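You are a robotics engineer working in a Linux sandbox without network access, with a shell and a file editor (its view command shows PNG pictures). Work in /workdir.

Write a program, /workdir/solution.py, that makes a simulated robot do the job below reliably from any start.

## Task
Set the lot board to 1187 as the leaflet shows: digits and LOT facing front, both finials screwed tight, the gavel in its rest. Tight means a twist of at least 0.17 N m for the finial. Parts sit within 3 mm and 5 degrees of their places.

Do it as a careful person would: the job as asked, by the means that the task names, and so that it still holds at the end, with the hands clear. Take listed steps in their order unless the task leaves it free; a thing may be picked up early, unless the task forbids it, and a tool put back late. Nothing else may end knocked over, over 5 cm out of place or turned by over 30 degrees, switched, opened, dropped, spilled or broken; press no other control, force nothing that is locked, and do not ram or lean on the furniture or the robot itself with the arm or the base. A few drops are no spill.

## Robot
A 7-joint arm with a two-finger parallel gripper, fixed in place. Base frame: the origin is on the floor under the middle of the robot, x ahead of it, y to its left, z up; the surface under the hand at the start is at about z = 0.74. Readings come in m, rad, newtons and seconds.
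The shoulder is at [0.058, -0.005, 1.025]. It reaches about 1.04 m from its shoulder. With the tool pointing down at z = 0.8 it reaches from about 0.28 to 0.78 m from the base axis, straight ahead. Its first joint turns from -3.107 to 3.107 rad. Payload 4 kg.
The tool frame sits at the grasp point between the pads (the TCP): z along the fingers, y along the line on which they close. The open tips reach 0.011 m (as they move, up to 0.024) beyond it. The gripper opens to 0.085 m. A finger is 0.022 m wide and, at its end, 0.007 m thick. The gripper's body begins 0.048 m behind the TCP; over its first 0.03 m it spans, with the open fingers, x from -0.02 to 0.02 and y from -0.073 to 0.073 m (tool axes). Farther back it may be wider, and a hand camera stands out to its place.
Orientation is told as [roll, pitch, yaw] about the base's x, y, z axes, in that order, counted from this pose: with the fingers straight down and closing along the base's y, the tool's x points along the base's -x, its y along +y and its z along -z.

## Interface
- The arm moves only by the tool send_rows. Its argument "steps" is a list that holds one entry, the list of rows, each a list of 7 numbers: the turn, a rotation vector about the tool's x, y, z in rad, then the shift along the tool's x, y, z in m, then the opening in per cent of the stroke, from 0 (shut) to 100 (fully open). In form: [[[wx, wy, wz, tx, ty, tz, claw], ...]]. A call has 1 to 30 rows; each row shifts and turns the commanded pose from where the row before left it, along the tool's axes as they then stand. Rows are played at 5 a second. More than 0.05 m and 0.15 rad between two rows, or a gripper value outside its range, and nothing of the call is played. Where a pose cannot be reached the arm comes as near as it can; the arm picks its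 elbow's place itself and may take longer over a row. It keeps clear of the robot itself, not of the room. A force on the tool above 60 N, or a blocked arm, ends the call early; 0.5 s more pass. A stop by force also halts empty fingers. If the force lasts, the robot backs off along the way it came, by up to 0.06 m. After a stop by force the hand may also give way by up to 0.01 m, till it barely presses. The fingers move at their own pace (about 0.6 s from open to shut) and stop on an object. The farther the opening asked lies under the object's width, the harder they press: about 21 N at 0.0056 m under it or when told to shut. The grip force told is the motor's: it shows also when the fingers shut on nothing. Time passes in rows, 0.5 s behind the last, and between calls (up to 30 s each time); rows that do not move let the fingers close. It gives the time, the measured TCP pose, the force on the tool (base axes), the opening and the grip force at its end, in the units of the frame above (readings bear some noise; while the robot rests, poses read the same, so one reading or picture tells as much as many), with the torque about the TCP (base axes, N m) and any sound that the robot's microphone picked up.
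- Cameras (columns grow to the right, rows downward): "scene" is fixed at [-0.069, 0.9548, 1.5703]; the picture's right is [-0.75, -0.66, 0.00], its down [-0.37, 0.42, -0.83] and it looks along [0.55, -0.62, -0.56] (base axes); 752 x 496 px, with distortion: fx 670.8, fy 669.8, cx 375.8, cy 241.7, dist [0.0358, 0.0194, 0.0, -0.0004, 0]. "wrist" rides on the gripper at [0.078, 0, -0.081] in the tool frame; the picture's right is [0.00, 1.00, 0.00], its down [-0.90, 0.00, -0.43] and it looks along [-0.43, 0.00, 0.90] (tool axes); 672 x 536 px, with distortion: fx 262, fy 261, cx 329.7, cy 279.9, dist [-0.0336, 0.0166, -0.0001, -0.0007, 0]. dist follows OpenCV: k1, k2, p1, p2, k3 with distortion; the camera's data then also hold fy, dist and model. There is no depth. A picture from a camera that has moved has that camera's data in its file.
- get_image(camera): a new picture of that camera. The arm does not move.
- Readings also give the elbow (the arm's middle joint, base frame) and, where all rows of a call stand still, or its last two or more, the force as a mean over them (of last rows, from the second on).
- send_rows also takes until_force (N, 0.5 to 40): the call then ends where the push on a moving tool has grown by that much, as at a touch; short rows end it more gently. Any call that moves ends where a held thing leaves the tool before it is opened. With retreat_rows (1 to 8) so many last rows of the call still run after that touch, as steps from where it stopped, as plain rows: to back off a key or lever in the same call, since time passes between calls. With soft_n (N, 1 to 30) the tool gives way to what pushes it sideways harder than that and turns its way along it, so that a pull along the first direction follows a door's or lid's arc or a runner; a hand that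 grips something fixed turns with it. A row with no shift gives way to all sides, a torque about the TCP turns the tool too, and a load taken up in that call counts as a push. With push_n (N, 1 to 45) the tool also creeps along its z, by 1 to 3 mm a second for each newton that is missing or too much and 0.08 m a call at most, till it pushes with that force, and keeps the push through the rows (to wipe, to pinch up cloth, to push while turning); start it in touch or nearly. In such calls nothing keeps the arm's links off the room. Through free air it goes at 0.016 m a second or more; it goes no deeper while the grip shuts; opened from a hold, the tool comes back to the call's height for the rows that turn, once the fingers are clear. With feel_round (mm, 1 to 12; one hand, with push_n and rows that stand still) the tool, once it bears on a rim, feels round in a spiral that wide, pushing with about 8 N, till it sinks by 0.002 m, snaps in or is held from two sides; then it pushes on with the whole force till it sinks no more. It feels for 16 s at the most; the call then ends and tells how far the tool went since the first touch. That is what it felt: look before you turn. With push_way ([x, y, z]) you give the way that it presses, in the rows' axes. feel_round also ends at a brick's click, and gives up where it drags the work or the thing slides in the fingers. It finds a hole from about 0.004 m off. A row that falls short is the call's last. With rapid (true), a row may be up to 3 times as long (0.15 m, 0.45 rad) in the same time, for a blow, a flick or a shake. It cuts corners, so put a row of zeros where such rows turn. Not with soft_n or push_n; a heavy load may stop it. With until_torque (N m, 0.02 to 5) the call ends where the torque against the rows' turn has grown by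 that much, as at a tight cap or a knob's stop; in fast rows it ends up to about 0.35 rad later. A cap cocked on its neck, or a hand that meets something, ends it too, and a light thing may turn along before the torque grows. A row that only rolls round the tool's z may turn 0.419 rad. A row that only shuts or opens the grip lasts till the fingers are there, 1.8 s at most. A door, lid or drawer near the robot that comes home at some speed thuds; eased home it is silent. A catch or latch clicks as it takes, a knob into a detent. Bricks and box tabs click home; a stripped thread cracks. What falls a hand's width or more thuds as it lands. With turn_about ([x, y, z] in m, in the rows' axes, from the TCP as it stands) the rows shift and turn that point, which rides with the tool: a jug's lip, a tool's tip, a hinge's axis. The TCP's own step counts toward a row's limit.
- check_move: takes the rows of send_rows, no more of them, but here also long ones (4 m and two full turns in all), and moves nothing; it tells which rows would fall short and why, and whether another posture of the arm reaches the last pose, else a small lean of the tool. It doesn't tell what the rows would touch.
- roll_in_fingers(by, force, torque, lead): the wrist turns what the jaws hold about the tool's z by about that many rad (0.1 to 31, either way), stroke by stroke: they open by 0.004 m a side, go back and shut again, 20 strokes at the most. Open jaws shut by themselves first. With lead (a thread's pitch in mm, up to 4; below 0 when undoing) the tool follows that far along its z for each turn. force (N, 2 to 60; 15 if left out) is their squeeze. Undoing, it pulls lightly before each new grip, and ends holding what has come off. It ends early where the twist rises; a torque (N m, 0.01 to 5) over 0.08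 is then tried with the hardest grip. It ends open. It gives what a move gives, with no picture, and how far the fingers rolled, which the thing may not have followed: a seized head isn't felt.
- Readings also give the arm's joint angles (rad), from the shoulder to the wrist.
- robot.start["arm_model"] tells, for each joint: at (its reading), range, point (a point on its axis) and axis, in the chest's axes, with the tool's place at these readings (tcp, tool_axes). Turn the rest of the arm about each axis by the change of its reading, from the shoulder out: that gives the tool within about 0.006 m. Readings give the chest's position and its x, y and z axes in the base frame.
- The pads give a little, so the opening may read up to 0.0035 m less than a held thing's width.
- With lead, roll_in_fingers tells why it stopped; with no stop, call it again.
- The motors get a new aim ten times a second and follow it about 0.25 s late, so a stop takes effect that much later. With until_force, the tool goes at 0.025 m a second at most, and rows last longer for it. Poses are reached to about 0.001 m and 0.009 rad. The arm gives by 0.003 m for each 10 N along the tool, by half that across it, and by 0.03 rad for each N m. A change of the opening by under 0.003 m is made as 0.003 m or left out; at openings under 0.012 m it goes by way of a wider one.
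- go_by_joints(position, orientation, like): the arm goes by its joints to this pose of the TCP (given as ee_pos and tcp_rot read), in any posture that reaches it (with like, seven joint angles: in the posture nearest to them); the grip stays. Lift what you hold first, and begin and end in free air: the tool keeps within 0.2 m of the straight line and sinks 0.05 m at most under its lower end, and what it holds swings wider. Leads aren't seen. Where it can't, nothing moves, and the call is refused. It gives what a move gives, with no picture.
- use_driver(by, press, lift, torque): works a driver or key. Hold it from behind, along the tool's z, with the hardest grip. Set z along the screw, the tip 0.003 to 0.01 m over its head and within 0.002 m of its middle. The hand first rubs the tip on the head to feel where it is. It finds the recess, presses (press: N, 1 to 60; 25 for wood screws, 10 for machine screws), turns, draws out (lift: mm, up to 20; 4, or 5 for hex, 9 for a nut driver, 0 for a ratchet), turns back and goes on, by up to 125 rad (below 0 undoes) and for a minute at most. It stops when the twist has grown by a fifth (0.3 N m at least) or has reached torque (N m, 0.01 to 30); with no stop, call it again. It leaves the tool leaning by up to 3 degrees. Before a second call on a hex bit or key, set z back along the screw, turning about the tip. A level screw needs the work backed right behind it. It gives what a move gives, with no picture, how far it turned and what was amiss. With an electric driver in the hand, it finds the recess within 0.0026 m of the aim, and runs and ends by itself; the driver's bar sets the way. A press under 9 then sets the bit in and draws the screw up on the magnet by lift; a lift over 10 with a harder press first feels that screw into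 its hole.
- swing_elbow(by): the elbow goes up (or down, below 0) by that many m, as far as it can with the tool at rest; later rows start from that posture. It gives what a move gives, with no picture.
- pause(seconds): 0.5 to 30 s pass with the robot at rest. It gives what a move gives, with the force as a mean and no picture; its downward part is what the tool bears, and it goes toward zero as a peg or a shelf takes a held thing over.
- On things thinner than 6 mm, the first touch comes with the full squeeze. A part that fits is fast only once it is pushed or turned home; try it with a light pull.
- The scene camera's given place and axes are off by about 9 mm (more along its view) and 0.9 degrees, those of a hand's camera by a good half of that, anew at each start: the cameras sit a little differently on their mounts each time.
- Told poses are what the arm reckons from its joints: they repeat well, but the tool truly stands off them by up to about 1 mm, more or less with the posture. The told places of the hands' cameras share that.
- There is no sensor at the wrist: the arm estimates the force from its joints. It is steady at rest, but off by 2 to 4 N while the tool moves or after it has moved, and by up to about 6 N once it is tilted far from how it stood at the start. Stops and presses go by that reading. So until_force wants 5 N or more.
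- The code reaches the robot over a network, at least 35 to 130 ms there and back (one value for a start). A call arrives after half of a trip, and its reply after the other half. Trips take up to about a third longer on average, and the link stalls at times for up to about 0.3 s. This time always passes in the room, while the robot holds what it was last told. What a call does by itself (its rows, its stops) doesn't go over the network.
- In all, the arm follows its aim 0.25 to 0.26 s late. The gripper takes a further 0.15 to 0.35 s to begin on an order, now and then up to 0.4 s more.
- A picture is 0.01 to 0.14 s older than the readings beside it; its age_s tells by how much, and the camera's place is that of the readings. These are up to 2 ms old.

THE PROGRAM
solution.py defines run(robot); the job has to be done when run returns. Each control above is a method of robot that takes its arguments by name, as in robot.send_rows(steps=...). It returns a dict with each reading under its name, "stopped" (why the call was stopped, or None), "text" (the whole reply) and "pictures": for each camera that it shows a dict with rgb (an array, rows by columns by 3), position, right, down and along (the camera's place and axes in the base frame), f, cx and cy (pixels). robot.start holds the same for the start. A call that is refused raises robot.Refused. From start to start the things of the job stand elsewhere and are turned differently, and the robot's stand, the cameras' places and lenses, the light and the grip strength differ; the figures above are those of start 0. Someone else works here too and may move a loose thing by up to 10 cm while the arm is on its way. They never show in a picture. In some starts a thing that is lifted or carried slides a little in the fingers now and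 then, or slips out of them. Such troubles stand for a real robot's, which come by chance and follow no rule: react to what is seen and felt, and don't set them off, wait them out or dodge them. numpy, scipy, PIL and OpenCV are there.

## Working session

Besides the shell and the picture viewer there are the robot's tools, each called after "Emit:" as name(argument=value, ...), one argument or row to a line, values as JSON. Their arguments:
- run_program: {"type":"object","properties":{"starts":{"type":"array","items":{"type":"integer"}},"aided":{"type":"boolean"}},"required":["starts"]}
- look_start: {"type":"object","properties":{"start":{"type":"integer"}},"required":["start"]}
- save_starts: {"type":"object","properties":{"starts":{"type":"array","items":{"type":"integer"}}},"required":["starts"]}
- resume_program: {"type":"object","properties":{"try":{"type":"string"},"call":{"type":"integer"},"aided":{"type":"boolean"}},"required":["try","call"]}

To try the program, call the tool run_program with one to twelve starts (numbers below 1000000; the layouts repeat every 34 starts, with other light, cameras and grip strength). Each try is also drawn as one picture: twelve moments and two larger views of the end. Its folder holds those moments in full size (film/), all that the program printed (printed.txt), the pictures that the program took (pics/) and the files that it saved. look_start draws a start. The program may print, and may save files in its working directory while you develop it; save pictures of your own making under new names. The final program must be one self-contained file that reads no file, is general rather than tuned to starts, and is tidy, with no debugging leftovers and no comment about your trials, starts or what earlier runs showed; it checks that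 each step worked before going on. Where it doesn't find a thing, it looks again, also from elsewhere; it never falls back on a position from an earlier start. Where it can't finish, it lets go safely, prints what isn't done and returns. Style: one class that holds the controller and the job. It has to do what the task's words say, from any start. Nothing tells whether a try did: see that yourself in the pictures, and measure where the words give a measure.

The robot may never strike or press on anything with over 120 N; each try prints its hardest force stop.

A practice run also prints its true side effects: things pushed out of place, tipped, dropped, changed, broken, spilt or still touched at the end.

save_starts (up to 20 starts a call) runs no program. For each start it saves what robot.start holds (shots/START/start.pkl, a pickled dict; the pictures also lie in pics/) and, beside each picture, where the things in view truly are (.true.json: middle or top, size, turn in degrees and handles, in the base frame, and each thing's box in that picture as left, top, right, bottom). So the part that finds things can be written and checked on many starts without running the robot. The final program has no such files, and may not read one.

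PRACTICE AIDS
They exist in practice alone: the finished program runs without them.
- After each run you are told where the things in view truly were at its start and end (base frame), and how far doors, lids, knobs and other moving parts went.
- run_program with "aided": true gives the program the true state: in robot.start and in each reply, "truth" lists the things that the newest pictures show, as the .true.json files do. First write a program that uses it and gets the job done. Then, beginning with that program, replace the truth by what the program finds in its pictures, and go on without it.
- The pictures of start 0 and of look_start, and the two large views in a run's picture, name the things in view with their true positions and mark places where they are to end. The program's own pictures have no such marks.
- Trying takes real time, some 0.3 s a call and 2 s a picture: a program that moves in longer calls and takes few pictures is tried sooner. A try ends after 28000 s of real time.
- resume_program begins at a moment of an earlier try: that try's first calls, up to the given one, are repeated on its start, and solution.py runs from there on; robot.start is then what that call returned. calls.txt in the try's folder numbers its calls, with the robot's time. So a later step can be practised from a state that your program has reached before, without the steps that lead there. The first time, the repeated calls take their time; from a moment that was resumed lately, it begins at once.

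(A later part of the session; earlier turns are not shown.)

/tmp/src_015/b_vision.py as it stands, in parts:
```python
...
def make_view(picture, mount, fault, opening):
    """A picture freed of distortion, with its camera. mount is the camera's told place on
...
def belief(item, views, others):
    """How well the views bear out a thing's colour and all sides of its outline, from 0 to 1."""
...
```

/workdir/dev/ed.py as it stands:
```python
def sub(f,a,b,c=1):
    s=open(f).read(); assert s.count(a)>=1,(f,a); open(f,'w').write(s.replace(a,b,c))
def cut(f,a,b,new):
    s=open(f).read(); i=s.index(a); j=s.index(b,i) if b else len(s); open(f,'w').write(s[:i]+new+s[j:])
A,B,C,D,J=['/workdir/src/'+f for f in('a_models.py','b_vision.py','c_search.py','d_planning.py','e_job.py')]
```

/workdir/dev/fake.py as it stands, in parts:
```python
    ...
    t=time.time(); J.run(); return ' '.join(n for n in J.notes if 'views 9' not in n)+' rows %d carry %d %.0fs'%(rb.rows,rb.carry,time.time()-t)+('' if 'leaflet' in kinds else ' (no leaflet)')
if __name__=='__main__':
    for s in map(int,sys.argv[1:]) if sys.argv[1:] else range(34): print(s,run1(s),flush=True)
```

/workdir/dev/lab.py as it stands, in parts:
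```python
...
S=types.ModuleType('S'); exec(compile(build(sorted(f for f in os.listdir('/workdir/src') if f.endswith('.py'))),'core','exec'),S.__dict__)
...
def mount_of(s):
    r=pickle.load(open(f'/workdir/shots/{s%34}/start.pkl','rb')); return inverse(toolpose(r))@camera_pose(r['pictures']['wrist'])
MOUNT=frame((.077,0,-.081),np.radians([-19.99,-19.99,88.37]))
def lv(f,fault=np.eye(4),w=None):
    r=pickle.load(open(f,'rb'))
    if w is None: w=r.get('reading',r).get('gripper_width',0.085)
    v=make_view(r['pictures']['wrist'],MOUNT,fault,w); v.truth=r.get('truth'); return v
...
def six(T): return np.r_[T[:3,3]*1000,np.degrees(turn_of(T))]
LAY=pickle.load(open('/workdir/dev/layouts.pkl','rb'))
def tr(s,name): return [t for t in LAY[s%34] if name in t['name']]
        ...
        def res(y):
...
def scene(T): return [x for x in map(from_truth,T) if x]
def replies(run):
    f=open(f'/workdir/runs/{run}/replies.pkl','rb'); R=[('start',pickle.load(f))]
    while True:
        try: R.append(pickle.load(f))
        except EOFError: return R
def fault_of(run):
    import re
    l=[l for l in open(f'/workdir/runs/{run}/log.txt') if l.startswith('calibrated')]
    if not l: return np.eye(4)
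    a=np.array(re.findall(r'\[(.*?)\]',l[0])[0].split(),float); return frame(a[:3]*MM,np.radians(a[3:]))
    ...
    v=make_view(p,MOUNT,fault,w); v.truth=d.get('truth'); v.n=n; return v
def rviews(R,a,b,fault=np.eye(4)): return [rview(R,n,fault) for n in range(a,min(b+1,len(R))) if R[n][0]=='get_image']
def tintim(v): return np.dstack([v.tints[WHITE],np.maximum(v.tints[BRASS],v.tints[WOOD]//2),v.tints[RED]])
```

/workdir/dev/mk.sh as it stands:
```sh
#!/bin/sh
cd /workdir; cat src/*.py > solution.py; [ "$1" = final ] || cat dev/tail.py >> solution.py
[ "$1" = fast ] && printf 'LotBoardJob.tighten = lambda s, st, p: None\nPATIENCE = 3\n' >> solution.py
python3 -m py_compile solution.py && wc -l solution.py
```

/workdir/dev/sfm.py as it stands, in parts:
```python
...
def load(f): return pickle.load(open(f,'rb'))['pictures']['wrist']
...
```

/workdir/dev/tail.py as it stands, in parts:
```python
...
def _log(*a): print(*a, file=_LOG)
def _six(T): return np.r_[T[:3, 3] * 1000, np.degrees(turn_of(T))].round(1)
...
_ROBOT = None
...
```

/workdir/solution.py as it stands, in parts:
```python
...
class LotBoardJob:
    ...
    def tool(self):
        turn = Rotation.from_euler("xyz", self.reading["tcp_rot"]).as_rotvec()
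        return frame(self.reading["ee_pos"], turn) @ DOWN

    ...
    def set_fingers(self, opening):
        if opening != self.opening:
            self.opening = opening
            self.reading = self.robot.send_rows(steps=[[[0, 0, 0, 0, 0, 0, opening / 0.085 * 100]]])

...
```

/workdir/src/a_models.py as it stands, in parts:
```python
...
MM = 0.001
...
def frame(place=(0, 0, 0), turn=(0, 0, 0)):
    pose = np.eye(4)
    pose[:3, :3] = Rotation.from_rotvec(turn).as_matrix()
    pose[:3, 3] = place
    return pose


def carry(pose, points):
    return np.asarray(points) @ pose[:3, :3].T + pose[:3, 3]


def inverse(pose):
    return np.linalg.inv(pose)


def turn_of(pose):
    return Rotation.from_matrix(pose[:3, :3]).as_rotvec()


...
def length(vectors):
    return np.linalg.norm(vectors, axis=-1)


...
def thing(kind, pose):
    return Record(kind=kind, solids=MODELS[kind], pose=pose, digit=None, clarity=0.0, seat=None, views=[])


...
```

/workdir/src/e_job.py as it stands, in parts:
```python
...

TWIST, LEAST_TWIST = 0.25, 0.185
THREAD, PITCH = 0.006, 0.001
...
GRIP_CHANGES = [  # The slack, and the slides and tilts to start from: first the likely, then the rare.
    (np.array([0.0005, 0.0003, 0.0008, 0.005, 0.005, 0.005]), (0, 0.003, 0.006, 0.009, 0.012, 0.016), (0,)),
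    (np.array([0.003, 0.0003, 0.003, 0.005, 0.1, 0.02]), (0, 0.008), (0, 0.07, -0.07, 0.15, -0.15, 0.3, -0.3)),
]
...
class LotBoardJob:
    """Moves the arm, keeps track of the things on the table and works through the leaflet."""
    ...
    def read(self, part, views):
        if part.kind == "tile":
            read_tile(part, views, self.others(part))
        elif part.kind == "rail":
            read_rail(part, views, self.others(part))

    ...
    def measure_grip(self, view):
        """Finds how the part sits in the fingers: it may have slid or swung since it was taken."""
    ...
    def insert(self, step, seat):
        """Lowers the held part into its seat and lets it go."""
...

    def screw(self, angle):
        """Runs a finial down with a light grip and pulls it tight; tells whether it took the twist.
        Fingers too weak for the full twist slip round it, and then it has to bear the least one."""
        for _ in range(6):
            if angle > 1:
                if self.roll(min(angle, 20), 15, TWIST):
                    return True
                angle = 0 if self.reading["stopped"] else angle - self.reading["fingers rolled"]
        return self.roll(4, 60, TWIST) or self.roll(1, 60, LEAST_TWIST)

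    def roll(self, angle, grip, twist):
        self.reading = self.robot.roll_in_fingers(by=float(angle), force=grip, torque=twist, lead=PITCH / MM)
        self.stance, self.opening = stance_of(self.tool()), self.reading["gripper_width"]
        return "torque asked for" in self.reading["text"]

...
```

```bash
cd /workdir && cat > dev/t_grip.py <<'EOF'
import sys,re; sys.path.insert(0,'/workdir/dev')
from lab import *
def cases():
    f='/workdir/dev/grips.pkl'
    if os.path.exists(f): return pickle.load(open(f,'rb'))
    out=[]
    for run in sorted(os.listdir('/workdir/runs')):
        if not run.startswith(('015','023','016')): continue
        try: R=replies(run)
        except Exception as e: print(run,e); continue
        F=fault_of(run); kind=None
        for l in open(f'/workdir/runs/{run}/log.txt'):
            if l.startswith('  plan'): kind=next(k for k in('tile','rail','finial','gavel') if k in l)
            m=re.match(r'\s+grip #(\d+) ([\d.]+) \[(.*?)\] d \[(.*?)\]',l)
            if m:
                n=int(m[1]); fr=lambda s:(lambda a:frame(a[:3]*MM,np.radians(a[3:])))(np.array(s.split(),float))
                pose,d=fr(m[3]),fr(m[4])
                if R[n][0]!='get_image' or not R[n][1].get('truth'): continue
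                w=next(r[1]['gripper_width'] for r in R[n::-1] if isinstance(r[1],dict) and 'gripper_width' in r[1])
                out.append(dict(run=run,n=n,kind=kind,pose=pose,nominal=pose@inverse(d),pic=R[n][1]['pictures']['wrist'],w=w,F=F,truth=R[n][1]['truth']))
    pickle.dump(out,open(f,'wb')); return out
def setup(c):
    p=dict(c['pic']); p['rgb']=cv2.imdecode(p['rgb'],1); v=make_view(p,MOUNT,c['F'],c['w'])
    mid={"finial": (0, 0, .009), "gavel": (0, -.0905, 0)}.get(c['kind'],(0,0,0))
    T=[u for u in c['truth'] if c['kind'] in u['name'] and 'holder' not in u['name']]
    if not T: return None
    u=min(T,key=lambda u:length(carry(c['pose'],mid)-u['centre']))
    things=[t for t in scene([x for x in c['truth'] if x is not u]) if t.kind!='holder']
    return v,things,u,mid
if __name__=='__main__':
    C=cases(); res=[]
    variants={'old':S.GRIP_CHANGES}
    exec(open(sys.argv[1]).read())
    for c in C:
        s=setup(c)
        if s is None: continue
        v,things,u,mid=s; row=[]
        for name,G in variants.items():
            S.GRIP_CHANGES=G
            job=S.LotBoardJob.__new__(S.LotBoardJob); job.things=things
            job.held=Record(part=thing(c['kind'],None),taken=inverse(v.hand.pose)@c['nominal'])
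            try: job.measure_grip(v); p=job.held.part.pose
            except S.Setback: p=c['nominal']
            row.append(np.r_[(carry(p,mid)-u['centre'])*1000,np.degrees(length(turn_of(inverse(c['nominal'])@p))),belief(thing(c['kind'],p),[v],things)])
        res.append((c['kind'],row))
        if max(length(r[:3]) for r in row)>2.5: print(c['run'],c['n'],c['kind'],u['tilt'],*[r.round(1) for r in row],flush=True)
    for k in('tile','rail','finial','gavel'):
        a=np.array([r for kk,r in res if kk==k]); print(k,len(a))
        for i,name in enumerate(variants): print('  ',name,'med',np.median(abs(a[:,i]),0),'p90',np.percentile(abs(a[:,i]),90,0))
EOF
cat > /tmp/var.py <<'EOF'
B=S.GRIP_CHANGES[1]
variants['y1']=[(np.array([0.0005, 0.001, 0.0008, 0.01, 0.005, 0.01]),*S.GRIP_CHANGES[0][1:]),(np.array([0.003, 0.001, 0.003, 0.01, 0.1, 0.02]),*B[1:])]
variants['y2']=[(np.array([0.001, 0.001, 0.001, 0.01, 0.01, 0.01]),*S.GRIP_CHANGES[0][1:]),(np.array([0.003, 0.001, 0.003, 0.01, 0.1, 0.02]),*B[1:])]
EOF
time python3 dev/t_grip.py /tmp/var.py
```

```text
015_start13 181 finial 10 [-0.8 -0.5 -3.2  0.   0.8] [-0.2 -0.6 -3.2  0.1  0.9] [-0.3 -0.6 -3.2  0.2  0.9]
015_start15 304 finial 1 [ 0.1  0.3  0.2 15.8  0.8] [-0.4  3.   2.6  8.6  0.9] [-0.4  3.   2.6  8.6  0.9]
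015_start17 182 finial 0 [ 0.8 -7.7 -4.6 12.8  0.5] [-0.  -7.5 -9.8  9.7  0.6] [-0.  -7.5 -9.8  9.7  0.6]
015_start2 90 tile 0 [-0.9 -0.9 -2.   0.2  0.9] [-0.7 -0.9 -1.9  0.2  0.9] [-0.8 -1.1 -2.3  0.5  0.9]
015_start5 68 tile 1 [ 0.9 -0.8  5.3  0.1  0.5] [ 1.1 -0.7  5.3  0.1  0.5] [ 1.1 -0.7  5.5  0.2  0.5]
015_start5 70 tile 2 [ 1.  -0.1  0.4  0.1  0.5] [ 1.1 -0.1  0.4  0.1  0.5] [ 1.1 -0.5  5.   0.2  0.5]
015_start5 114 tile 0 [ 0.8 -0.9  0.5  0.1  0.7] [ 1.  -0.8  0.6  0.2  0.6] [ 0.8 -2.4 -1.4  0.2  0.9]
015_start5 136 rail 2 [-0.1 -0.3  2.3  0.1  0.6] [-0.3 -0.3  2.5  0.2  0.6] [-0.5  0.2  3.2  0.6  1. ]
015_start5 504 finial 23 [ 0.6 -1.8 -2.8  0.   1. ] [ 1.1 -1.3 -0.4  0.   1. ] [ 1.1 -1.4 -0.6  0.1  1. ]
015_start5 578 finial 0 [0.8 0.2 2.2 0.1 0.8] [0.5 0.2 2.2 0.1 0.9] [0.5 0.5 2.5 0.1 0.9]
015_start5 640 gavel 4 [-1.3  1.   3.1  2.8  0.9] [ 0.3 -0.4 -0.5  0.1  0.6] [-0.1 -0.1  0.3  0.6  0.8]
015_start7 272 gavel 4 [-0.8  0.8 -3.2  0.4  0.7] [-0.7  0.8 -4.   0.6  0.8] [-0.8  0.8 -3.3  0.5  0.7]
015_start9 145 tile 1 [ 0.1  0.3 -2.5  0.2  0.6] [-0.2  0.2 -2.5  0.2  0.7] [-0.3  0.3 -2.8  0.3  0.7]
023_start0 94 tile 0 [ 0.7 -2.7 -1.7  4.2  0.6] [-0.1 -0.2 -0.2  0.2  0.9] [-0.1 -0.2 -0.3  0.2  0.9]
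023_start0 138 rail 0 [ 0.2  2.7 -2.9  2.5  1. ] [-0.3  0.7 -0.2  0.4  1. ] [-0.3  0.7 -0.2  0.4  1. ]
023_start23 254 finial 9 [ 2.3  0.5 -0.9  0.1  0.7] [ 2.2  0.4 -0.9  0.1  0.7] [ 2.2  0.9 -0.8  0.2  0.7]
023_start23 276 finial 1 [ 0.6  0.5 -0.6  0.   0.6] [ 1.4  0.4 -0.1  0.   0.7] [ 1.6 -0.7 -2.3  0.1  0.8]
023_start24 91 tile 1 [ 0.8 -1.3  0.5  0.2  0.8] [ 0.5 -1.2  0.6  0.1  0.8] [ 0.5 -2.5 -0.7  0.2  0.8]
023_start30 96 tile 1 [-1.3 -1.7 -0.9  1.2  0.9] [-1.7 -1.6 -0.8  0.8  0.9] [-1.7 -1.8 -1.2  0.5  0.9]
023_start30 244 gavel 1 [-2.8 -1.  -0.3  0.1  0.8] [-2.7 -0.9 -0.3  0.2  0.8] [-2.7 -0.9 -0.2  0.2  0.8]
023_start31 95 tile 0 [ 1.4 -9.   1.  15.4  0.8] [ 0.9 -1.1 -0.7  0.2  0.6] [ 0.9 -1.1 -0.8  0.2  0.6]
tile 104
   old med [0.54 0.39 0.29 0.17 0.81] p90 [1.27 1.23 0.99 1.33 0.9 ]
   y1 med [0.57 0.33 0.32 0.15 0.83] p90 [1.19 1.13 0.9  0.29 0.91]
   y2 med [0.58 0.5  0.44 0.33 0.87] p90 [1.17 1.33 1.17 0.53 0.93]
rail 25
   old med [0.25 0.33 0.51 0.12 1.  ] p90 [1.34 0.86 1.47 0.28 1.01]
   y1 med [0.35 0.3  0.34 0.13 1.  ] p90 [1.43 0.76 0.89 0.25 1.01]
   y2 med [0.35 0.3  0.33 0.16 1.  ] p90 [1.43 0.76 0.81 0.38 1.01]
finial 91
   old med [0.49 0.48 0.51 0.05 0.84] p90 [1.19 1.03 1.25 0.1  0.97]
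   y1 med [0.51 0.48 0.55 0.04 0.87] p90 [1.34 1.05 1.24 0.12 0.98]
   y2 med [0.5  0.55 0.6  0.1  0.88] p90 [1.33 1.11 1.27 0.18 0.98]
gavel 29
   old med [0.47 0.38 0.49 0.12 0.79] p90 [1.28 0.97 1.1  0.33 0.86]
   y1 med [0.43 0.31 0.48 0.27 0.79] p90 [1.03 0.87 0.99 0.4  0.84]
   y2 med [0.37 0.28 0.48 0.31 0.79] p90 [1.1  0.85 1.02 0.59 0.86]
real	1m53.383s
user	1m52.115s
sys	0m1.671s
```

```bash
cd /workdir && cat > /tmp/var.py <<'EOF'
B=S.GRIP_CHANGES[1]; A0=S.GRIP_CHANGES[0]
del variants['old']
variants['y3']=[(np.array([0.0005, 0.001, 0.0008, 0.01, 0.005, 0.01]),*A0[1:]),B]
variants['y4']=[(np.array([0.0005, 0.0008, 0.0008, 0.005, 0.005, 0.005]),*A0[1:]),(np.array([0.003, 0.0008, 0.003, 0.005, 0.1, 0.02]),*B[1:])]
EOF
time python3 dev/t_grip.py /tmp/var.py; grep -n -B12 -A14 "grip #304" runs/015_start15/log.txt | cut -c1-220;  grep -n -B8 -A14 "grip #182" runs/015_start17/log.txt | cut -c1-220
```

```text
015_start13 181 finial 10 [-0.2 -0.6 -3.2  0.1  0.9] [-0.3 -0.6 -3.2  0.   0.9]
015_start15 304 finial 1 [ 0.1  0.3  0.2 15.8  0.8] [-0.3  2.5  2.2  9.8  0.9]
015_start17 182 finial 0 [ 0.8 -7.7 -4.6 12.8  0.5] [ 0.  -7.6 -9.9  9.6  0.6]
015_start5 68 tile 1 [ 1.1 -0.7  5.3  0.1  0.5] [ 1.1 -0.7  5.3  0.1  0.5]
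015_start5 70 tile 2 [ 1.1 -0.1  0.4  0.1  0.5] [ 1.1 -0.6  4.9  0.   0.5]
015_start7 272 gavel 4 [-0.7  0.8 -4.   0.6  0.8] [-0.8  0.8 -3.3  0.4  0.7]
023_start30 96 tile 1 [-1.3 -1.7 -0.9  1.2  0.9] [-1.6 -1.7 -0.9  0.9  0.9]
023_start30 244 gavel 1 [-2.7 -0.9 -0.3  0.2  0.8] [-2.8 -0.9 -0.3  0.1  0.8]
tile 104
   y3 med [0.57 0.33 0.32 0.15 0.83] p90 [1.19 1.13 0.9  0.29 0.91]
   y4 med [0.57 0.36 0.31 0.09 0.83] p90 [1.19 1.13 0.93 0.16 0.91]
rail 25
   y3 med [0.35 0.3  0.34 0.13 1.  ] p90 [1.43 0.76 0.89 0.25 1.01]
   y4 med [0.35 0.3  0.39 0.12 1.  ] p90 [1.44 0.76 0.89 0.23 1.01]
finial 91
   y3 med [0.54 0.46 0.54 0.04 0.87] p90 [1.34 1.04 1.17 0.12 0.98]
   y4 med [0.5  0.5  0.54 0.03 0.89] p90 [1.32 1.04 1.25 0.05 0.98]
gavel 29
   y3 med [0.43 0.31 0.48 0.27 0.79] p90 [1.03 0.87 0.99 0.4  0.84]
   y4 med [0.43 0.32 0.48 0.13 0.79] p90 [1.25 0.86 1.02 0.31 0.84]
192-      fit #290 study finial 0.61 [ 551.2 -305.1  747.3  -13.8   10.5  -68.3] d [-0.5  0.1 -5.7 15.2  1.9 -2.2] ERR [ 2.6  0.7 -0.1] yaw 149.0 tilt 0
193-  studied #290 finial None 0.0 [ 551.2 -305.1  747.3  -13.8   10.5  -68.3]
194-  plan right finial grasp [ 0. -1. 21.] [ 0.    0.21 -0.98] gap 0.018 at [ 0.56 -0.3   0.77 -2.77 -0.01  0.08] to seat [ 0.57 -0.07  0.9  -1.57  0.21 -0.  ]
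195-      fit #294 pick finial 0.50 [ 551.8 -304.8  747.3  -13.8   10.6  -68.5] d [-0.1  0.7  0.2  0.   0.1 -0.2] ERR [ 3.2  1.  -0.1] yaw 149.0 tilt 0
196-      fit #294 pick finial 0.62 [ 551.3 -305.   747.3  -13.7   10.7  -69.6] d [-0.   0.2  0.1  0.   0.4 -1.2] ERR [ 2.7  0.8 -0.1] yaw 149.0 tilt 0
197-      move #296 True [ 556.1 -303.6  767.7] err [-1.   0.3  0.3 -0.6  0.2 -2.1] [3.4, 1.7, 0.2] 0.0414
198-      move #298 True [ 556.1 -303.6  807.7] err [-0.6  1.1  0.5 -0.5 -1.7 -2.7] [0.6, 1.8, -3.3] 0.0237
199-  picked #298 0.0237 43.3
200-   #299 swing_elbow out of reach, approached as far as the arm can: row 1 [-0.2, 1.5, -3.0] [-0.31, 0.14, -0.08] 0.0237
201-      grip #302 0.85 [569.7 -69.7 907.   16.6  -0.2  -0.2] d [-0.5 -0.1  0.3 16.5 -0.1 -0.3] ERR [ 0.7 -0.2  0.6] yaw -142.0 tilt 16
202-      fit #302 refit_board board 0.98 [530.4  50.3 739.8   0.   -0.    0. ] d [ 0.2 -0.4  0.1 -0.  -0.   0. ] ERR [ 0.4  0.3 -0.2] yaw -90.0 tilt 0
203-      move #303 True [570.5 -67.3 927.4] err [-0.5  1.   0.4  0.3 -2.  -2.5] [1.9, 0.3, -2.1] 0.0237
204:      grip #304 0.83 [570.1 -70.8 907.2  -1.1  -0.    0.3] d [-0.4 -0.1  0.2 15.5 -0.1  0.1] ERR [0.1 0.4 0.2] yaw -141.0 tilt 1
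205-      fit #304 refit_board board 0.86 [530.4  50.6 740.    0.   -0.   -0.1] d [-0.   0.3  0.1  0.  -0.  -0.1] ERR [ 0.4  0.6 -0. ] yaw -90.0 tilt 0
206-      move #305 True [570.7 -68.4 911.3] err [-0.3  0.8 -0.4 -0.2  1.6  1. ] [2.1, 0.5, 0.4] 0.0237
207-      move #306 True [570.6 -68.2 908.1] err [ 0.2  0.7  0.8 -3.5  0.2 -1.4] [1.8, 1.2, 0.9] 0.0237
208-      move #307 True [570.6 -68.2 899.1] err [-0.6  1.2  0.4 -2.6 -1.8  0.5] [1.7, 0.5, 1.9] 0.0237
209-      fit #310 refit_board board 0.91 [530.   50.7 740.1   0.   -0.   -0.1] d [-0.3  0.1  0.1  0.  -0.  -0. ] ERR [0.  0.7 0.1] yaw -90.0 tilt 0
210-      fit #310 inspect finial 0.82 [569.7 -71.4 878.8  -0.   -0.   -0.1] d [-0.1  0.   0.8 -0.  -0.   0. ] ERR [-0.3  0.6  0.8] yaw -142.0 tilt 0
211-      move #312 True [569.8 -71.4 897.4] err [-0.   1.5  0.3 -3.7  3.  -2. ] [0.6, 0.2, -0.4] 0.0352
212-   #313 roll_in_fingers fingers rolled: 17.802 | strokes: 6 [-0.1, -0.2, 0.5] [0.0, 0.14, 0.01] 0.0352
213-   #314 roll_in_fingers fingers rolled: 15.708 | strokes: 6 [-1.1, -0.2, 0.6] [-0.12, 0.04, 0.05] 0.0352
214-   #315 roll_in_fingers fingers rolled: 4.259 | strokes: 4 | stopped: the twist at the wrist rose to the torque asked for [1.4, -2.1, 0.5] [0.31, 0.28, 0.01] 0.0348
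215-      fit #319 refit_board board 0.94 [530.2  50.6 740.1   0.   -0.   -0.1] d [ 0.2 -0.1 -0.   0.  -0.   0. ] ERR [0.2 0.6 0.1] yaw -90.0 tilt 0
216-      fit #319 inspect finial 0.72 [570.  -71.4 872.6  -0.   -0.1  -0.1] d [-0.1  0.   0.5 -0.  -0.1 -0. ] ERR [-0.   0.6  0.6] yaw -161.0 tilt 0
217-DONE #319 right finial t 895.8 real 1435
218-      fit #323 study gavel 0.69 [ 423.  -158.3  757.6    3.1    0.1    4.2] d [-0.4 -0.4  0.  -0.   0.   0.1] ERR [ 0.6  0.6 -0.4] yaw -86.0 tilt 2
120-  studied #169 finial None 0.0 [442.8  15.1 746.8  75.1 -78.1 -65.1]
121-  plan left finial grasp [  0. -20.  -3.] [0.   0.98 0.21] gap 0.018 at [ 0.44  0.02  0.77 -3.17  0.    0.04] to rest [ 0.38  0.06  0.77 -1.57 -0.04  0.  ]
122-      fit #173 pick finial 0.75 [443.1  15.1 746.8 -78.8 -73.   61.3] d [-0.   0.  -0.3 -0.   2.7  0.5] ERR [ -8.8  -0.2 -10.7] yaw -62.0 tilt 0
123-      fit #173 pick finial 0.58 [442.9  15.3 746.8 -77.  -75.7  63.6] d [ 0.1  0.  -0.1 -0.  -0.6 -0.1] ERR [ -9.   -0.5 -10.7] yaw -62.0 tilt 0
124-      move #175 True [442.4  15.3 766.8] err [ 0.7  0.6 -0.7 -6.6  0.4  5.1] [-0.9, -1.5, 0.3] 0.042
125-      move #177 True [442.4  15.3 806.8] err [ 0.3  0.3 -0.4 -4.6  2.2  3. ] [-0.3, -1.2, -3.1] 0.0235
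126-  picked #177 0.0235 33.6
127-   #178 swing_elbow out of reach, approached as far as the arm can: row 1 [-0.5, -1.0, -1.9] [0.16, -0.18, 0.0] 0.0235
128:      grip #182 0.53 [ 380.6   60.7  792.1   -0.6  123.2 -130.7] d [-0.1 -4.3 -2.  13.4 -0.4 -0.1] ERR [ 0.7 -7.3 -4.3] yaw 30.0 tilt 0
129-      move #183 True [379.1  55.6 778.9] err [ 0.2  0.6 -0.7 -4.1  2.1 -0.9] [-1.6, -0.3, -0.1] 0.0235
130-   #184 send_rows stopped in row 9: the force on the tool changed by as much as was asked; the commanded pose now lies on the row's line, as far along as the tool got [-1.6, -0.7, 0.8] [0.0, -0.23, -0.01] 0.0235
131-      move #184 False [379.1  55.6 766.4] err [-0.2 -0.2  2.2 -4.1  0.1 -0.8] [-1.6, -0.7, 0.8] 0.0235
132-      fit #191 study finial 0.81 [378.6  60.1 747.    0.    0.  -11.5] d [   1.4    5.6    0.9   13.3 -131.7  110.8] ERR [0.6 0.1 0. ] yaw 31.0 tilt 0
133-      fit #191 study finial 0.91 [378.4  59.6 748.   -0.1   0.4  -5. ] d [-0.1 -0.5  1.  -0.2  0.4  6.4] ERR [ 0.5 -0.4  1. ] yaw 31.0 tilt 0
134-  studied #191 finial None 0.0 [378.4  59.6 748.   -0.1   0.4  -5. ]
135-  plan left finial grasp [ 0.  0. 19.] [ 0.  0. -1.] gap 0.018 at [ 0.38  0.06  0.77 -1.66 -0.    0.01] to seat [ 0.62  0.17  0.9  -1.57 -0.    0.  ]
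136-      fit #194 pick finial 0.89 [378.4  60.2 748.   -0.1   0.4  -4.9] d [-0.1  0.5  0.  -0.  -0.   0.2] ERR [0.4 0.2 1. ] yaw 31.0 tilt 0
137-      fit #194 pick finial 0.89 [378.4  59.7 748.   -0.1   0.4  -4.3] d [-0.   0.  -0.  -0.  -0.   0.7] ERR [ 0.5 -0.3  1. ] yaw 31.0 tilt 0
138-      move #196 True [378.5  59.7 767.3] err [-0.4  0.4 -0.3 -2.4  2.7  2.5] [-1.5, -1.1, -0.1] 0.0417
139-      move #198 True [378.5  59.7 807.3] err [ 0.4  0.5 -0.  -2.4  4.6  0.3] [-1.4, -0.4, -3.2] 0.0235
140-  picked #198 0.0235 34.1
141-      grip #201 0.85 [619.8 173.2 906.3  -0.2  -0.1   0.1] d [-0.4  0.2  0.2  0.  -0.1  0. ] ERR [-0.2  0.2  1.3] yaw 35.0 tilt 0
142-      fit #201 refit_board board 0.92 [579.9  49.6 739.9  -0.    0.    0. ] d [ 0.1 -0.1 -0.1  0.   0.  -0. ] ERR [-0.1 -0.4 -0.1] yaw -90.0 tilt 0
real	1m13.999s
user	1m14.421s
sys	0m0.911s
```

```bash
cd /workdir && python3 - <<'EOF'
import sys; sys.path.insert(0,'dev')
from ed import *
sub(J,"(np.array([0.0005, 0.0003, 0.0008, 0.005, 0.005, 0.005]),","(np.array([0.0005, 0.001, 0.0008, 0.01, 0.005, 0.01]),")
cut(J,"    def screw(self, angle):","    def roll(self",'''    def screw(self, angle):
        """Runs a finial down with a light grip and pulls it tight; tells whether it took the twist.
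        Fingers too weak for the full twist slip round it, and then it has to bear the least one."""
        for _ in range(6):
            if angle > 1:
                self.roll(min(angle, 20), 15, LEAST_TWIST)
                angle = 0 if self.reading["stopped"] else angle - self.reading["fingers rolled"]
        return self.roll(4, 60, TWIST) or self.roll(1, 60, LEAST_TWIST)

''')
sub(J,"TWIST, LEAST_TWIST = 0.25, 0.185","TWIST, LEAST_TWIST = 0.3, 0.185")
EOF
dev/mk.sh; grep -n "roll_in\|DONE" runs/023_start1/log.txt | cut -c1-250; grep -h "picked" runs/023*/log.txt | awk '{print $NF}' | sort -n | uniq | tr '\n' ' '
```

```text
1555 solution.py
34:DONE #53 tile 1 of 1187 t 120.1 real 312
57:DONE #82 tile 2 of 1187 t 158.8 real 371
76:DONE #106 tile 3 of 1187 t 199.3 real 430
93:DONE #127 tile 4 of 1187 t 231.6 real 478
110:DONE #149 header rail t 264.9 real 527
142:   #198 roll_in_fingers fingers rolled: 17.104 | strokes: 6 [0.6, -1.1, 0.0] [0.0, 0.11, -0.11] 0.0357
143:   #199 roll_in_fingers fingers rolled: 15.708 | strokes: 6 [-0.1, -0.8, 0.9] [-0.04, 0.02, -0.01] 0.0357
144:   #200 roll_in_fingers fingers rolled: 6.493 | strokes: 5 | stopped: the twist at the wrist rose to the torque asked for [0.9, -1.0, -0.6] [0.05, 0.1, -0.1] 0.0357
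147:DONE #204 left finial t 534.3 real 960
165:   #229 roll_in_fingers fingers rolled: 17.628 | strokes: 6 [0.4, -1.3, 0.9] [0.17, 0.06, -0.1] 0.0357
166:   #230 roll_in_fingers fingers rolled: 15.708 | strokes: 6 [0.0, -0.9, 0.4] [0.1, -0.04, -0.06] 0.0357
167:   #231 roll_in_fingers fingers rolled: 4.259 | strokes: 5 | stopped: the twist at the wrist rose to the torque asked for [0.8, -1.2, -0.3] [0.13, 0.1, -0.09] 0.0352
170:DONE #235 right finial t 763.1 real 1328
188:DONE #261 gavel t 808.7 real 1379
20.0 20.1 20.5 20.6 20.7 20.8 20.9 21.0 21.1 21.2 21.3 23.2 23.5 23.6 23.7 23.9 24.0 24.3 25.0 25.5 25.7 25.8 26.0 29.0 29.2 29.4 29.6 29.8 29.9 30.0 30.1 30.4 30.5 30.6 30.7 30.8 30.9 31.0 33.4 33.6 33.7 33.8 34.0 35.5 35.6 35.7 35.8 36.1 36.3 36.5 37.5 37.6 37.7 37.8 37.9 38.1 43.5 43.6 43.7 43.8 43.9 44.0 44.4 44.7 
```

```bash
cd /workdir && for r in runs/01[1-6]* runs/023*; do awk -v r=$r '/^  plan/{p=$2" "$3} /SETBACK/{print r, p, $0}' $r/log.txt; done | cut -c1-170
```

```text
runs/011_start0 tile 1 SETBACK #58 in study the tile is not where it was
runs/011_start0 tile 1 SETBACK #82 in study the tile is not where it was
runs/011_start10 tile 4 SETBACK #124 in move the part slipped out of the fingers
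runs/011_start10 tile 4 SETBACK #156 in move the part slipped out of the fingers
runs/011_start10 tile 4 SETBACK #188 in move the part slipped out of the fingers
runs/011_start10 tile 4 SETBACK #217 in choose the tile 4 of 1187 is not to be seen
runs/011_start19 tile 4 SETBACK #153 in insert the tile 4 of 1187 won't go in
runs/011_start19 tile 4 SETBACK #156 in measure_grip the tile can't be made out in the fingers
runs/011_start19 tile 4 SETBACK #191 in choose the tile 4 of 1187 is not to be seen
runs/011_start19 tile 4 SETBACK #221 in choose the tile 4 of 1187 is not to be seen
runs/011_start19 tile 4 SETBACK #245 in study the tile is not where it was
runs/011_start28 tile 3 SETBACK #142 in insert the tile 3 of 1187 won't go in
runs/011_start28 tile 3 SETBACK #147 in move the part slipped out of the fingers
runs/011_start28 tile 3 SETBACK #176 in pick the tile has moved
runs/011_start28 tile 3 SETBACK #199 in study the tile is not where it was
runs/011_start28 tile 3 SETBACK #229 in pick the tile has moved
runs/014_start1 left finial SETBACK #157 in pick the finial has moved
runs/014_start10 right finial SETBACK #183 in move the part slipped out of the fingers
runs/014_start22 header rail SETBACK #141 in inspect the header rail is not in its seat
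runs/014_start22 gavel grasp SETBACK #330 in move the part slipped out of the fingers
runs/014_start28 header rail SETBACK #151 in inspect the header rail is not in its seat
runs/014_start28 header rail SETBACK #178 in pick the rail has moved
runs/014_start4 right finial SETBACK #204 in study the gavel is not where it was
runs/014_start4 right finial SETBACK #227 in study the gavel is not where it was
runs/014_start8 left finial SETBACK #179 in move the part slipped out of the fingers
runs/015_start12 tile 1 SETBACK #46 in move the part slipped out of the fingers
runs/015_start12 tile 1 SETBACK #94 in plan there is no way to take the tile 2 of 1187
runs/015_start12 tile 1 SETBACK #118 in plan there is no way to take the tile 2 of 1187
runs/015_start12 tile 1 SETBACK #142 in plan there is no way to take the tile 2 of 1187
runs/015_start12 tile 1 SETBACK #164 in plan there is no way to take the tile 2 of 1187
runs/015_start12 tile 1 SETBACK #187 in plan there is no way to take the tile 2 of 1187
runs/015_start12 tile 1 SETBACK #211 in plan there is no way to take the tile 2 of 1187
runs/015_start12 tile 1 SETBACK #233 in plan there is no way to take the tile 2 of 1187
runs/015_start12 tile 1 SETBACK #256 in plan there is no way to take the tile 2 of 1187
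runs/015_start12 tile 1 SETBACK #280 in plan there is no way to take the tile 2 of 1187
runs/015_start12 tile 1 SETBACK #302 in plan there is no way to take the tile 2 of 1187
runs/015_start15 left finial SETBACK #159 in move the part slipped out of the fingers
runs/015_start15 left finial SETBACK #191 in move the part slipped out of the fingers
runs/015_start16 right finial SETBACK #204 in pick the finial has moved
runs/015_start16 right finial SETBACK #231 in pick the finial has moved
runs/015_start5 left finial SETBACK #182 in move the part slipped out of the fingers
runs/015_start5 left finial SETBACK #299 in bring the left finial can't be taken the right way
runs/015_start5 left finial SETBACK #414 in bring the left finial can't be taken the right way
runs/015_start5 left finial SETBACK #466 in move the part slipped out of the fingers
runs/015_start5 left finial SETBACK #522 in move the part slipped out of the fingers
runs/015_start5 gavel grasp SETBACK #650 in inspect the gavel is not in its seat
runs/015_start7 tile 2 SETBACK #63 in move the part slipped out of the fingers
runs/015_start9 tile 4 SETBACK #111 in move the part slipped out of the fingers
runs/015_start9 header rail SETBACK #184 in move the part slipped out of the fingers
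runs/015_start9 right finial SETBACK #294 in move the part slipped out of the fingers
runs/015_start9 gavel grasp SETBACK #404 in move the part slipped out of the fingers
runs/016_start12 tile 2 SETBACK #78 in measure_grip the tile can't be made out in the fingers
runs/016_start12 tile 3 SETBACK #138 in move the part slipped out of the fingers
runs/023_start23 tile 1 SETBACK #42 in move the part slipped out of the fingers
runs/023_start3 header rail SETBACK #131 in pick the fingers met something beside the rail
runs/023_start31 tile 3 SETBACK #104 in study the tile is not where it was
runs/023_start31 left finial SETBACK #215 in study the finial is not where it was
runs/023_start31 gavel grasp SETBACK #308 in move the part slipped out of the fingersawk: fatal: cannot open file `runs/012_start19/log.txt' for reading: No such file or directory
awk: fatal: cannot open file `runs/013_start19/log.txt' for reading: No such file or directory
```

```bash
cd /workdir && cat > dev/sab.py <<'EOF'


# Practice only: lets go of a carried part once, to exercise the recovery.
_SAB = np.random.default_rng(int(abs(hash(_T0)) % 1e6))
_LEFT = {"tile": 1, "rail": 1, "finial": 1, "gavel": 1}
_plain_move = LotBoardJob.move
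def _sab_move(self, goal, step=0.04, turn=0.12, **stops):
    if self.held and not stops and _LEFT[self.held.part.kind] and length(goal[:3] - self.stance[:3]) > 0.02 \
            and _SAB.random() < (0.15 if self.held.part.kind == "tile" else 0.55):
        _LEFT[self.held.part.kind] -= 1
        _plain_move(self, self.stance + _SAB.random() * (goal - self.stance), step, turn)
        _log("TESTDROP #%d" % _ROBOT.n, self.held.part.kind, _six(self.tool() @ self.held.grip))
        self.set_fingers(self.held.width + 0.008); self.set_fingers(0)
    return _plain_move(self, goal, step, turn, **stops)
LotBoardJob.move = _sab_move
LotBoardJob.tighten = lambda s, st, p: None
EOF
cat > dev/mk.sh <<'EOF'
#!/bin/sh
cd /workdir; cat src/*.py > solution.py; [ "$1" = final ] || cat dev/tail.py >> solution.py
[ "$1" = fast ] && printf 'LotBoardJob.tighten = lambda s, st, p: None\nPATIENCE = 3\n' >> solution.py
[ "$1" = drop ] && cat dev/sab.py >> solution.py
python3 -m py_compile solution.py && wc -l solution.py
EOF
rm -rf runs/00[2-9]_* runs/010_* runs/011_*; dev/mk.sh drop; df -h /workdir | tail -1
```

```text
1571 solution.py
/dev/vda        252G  4.6G   77G   6% /
```

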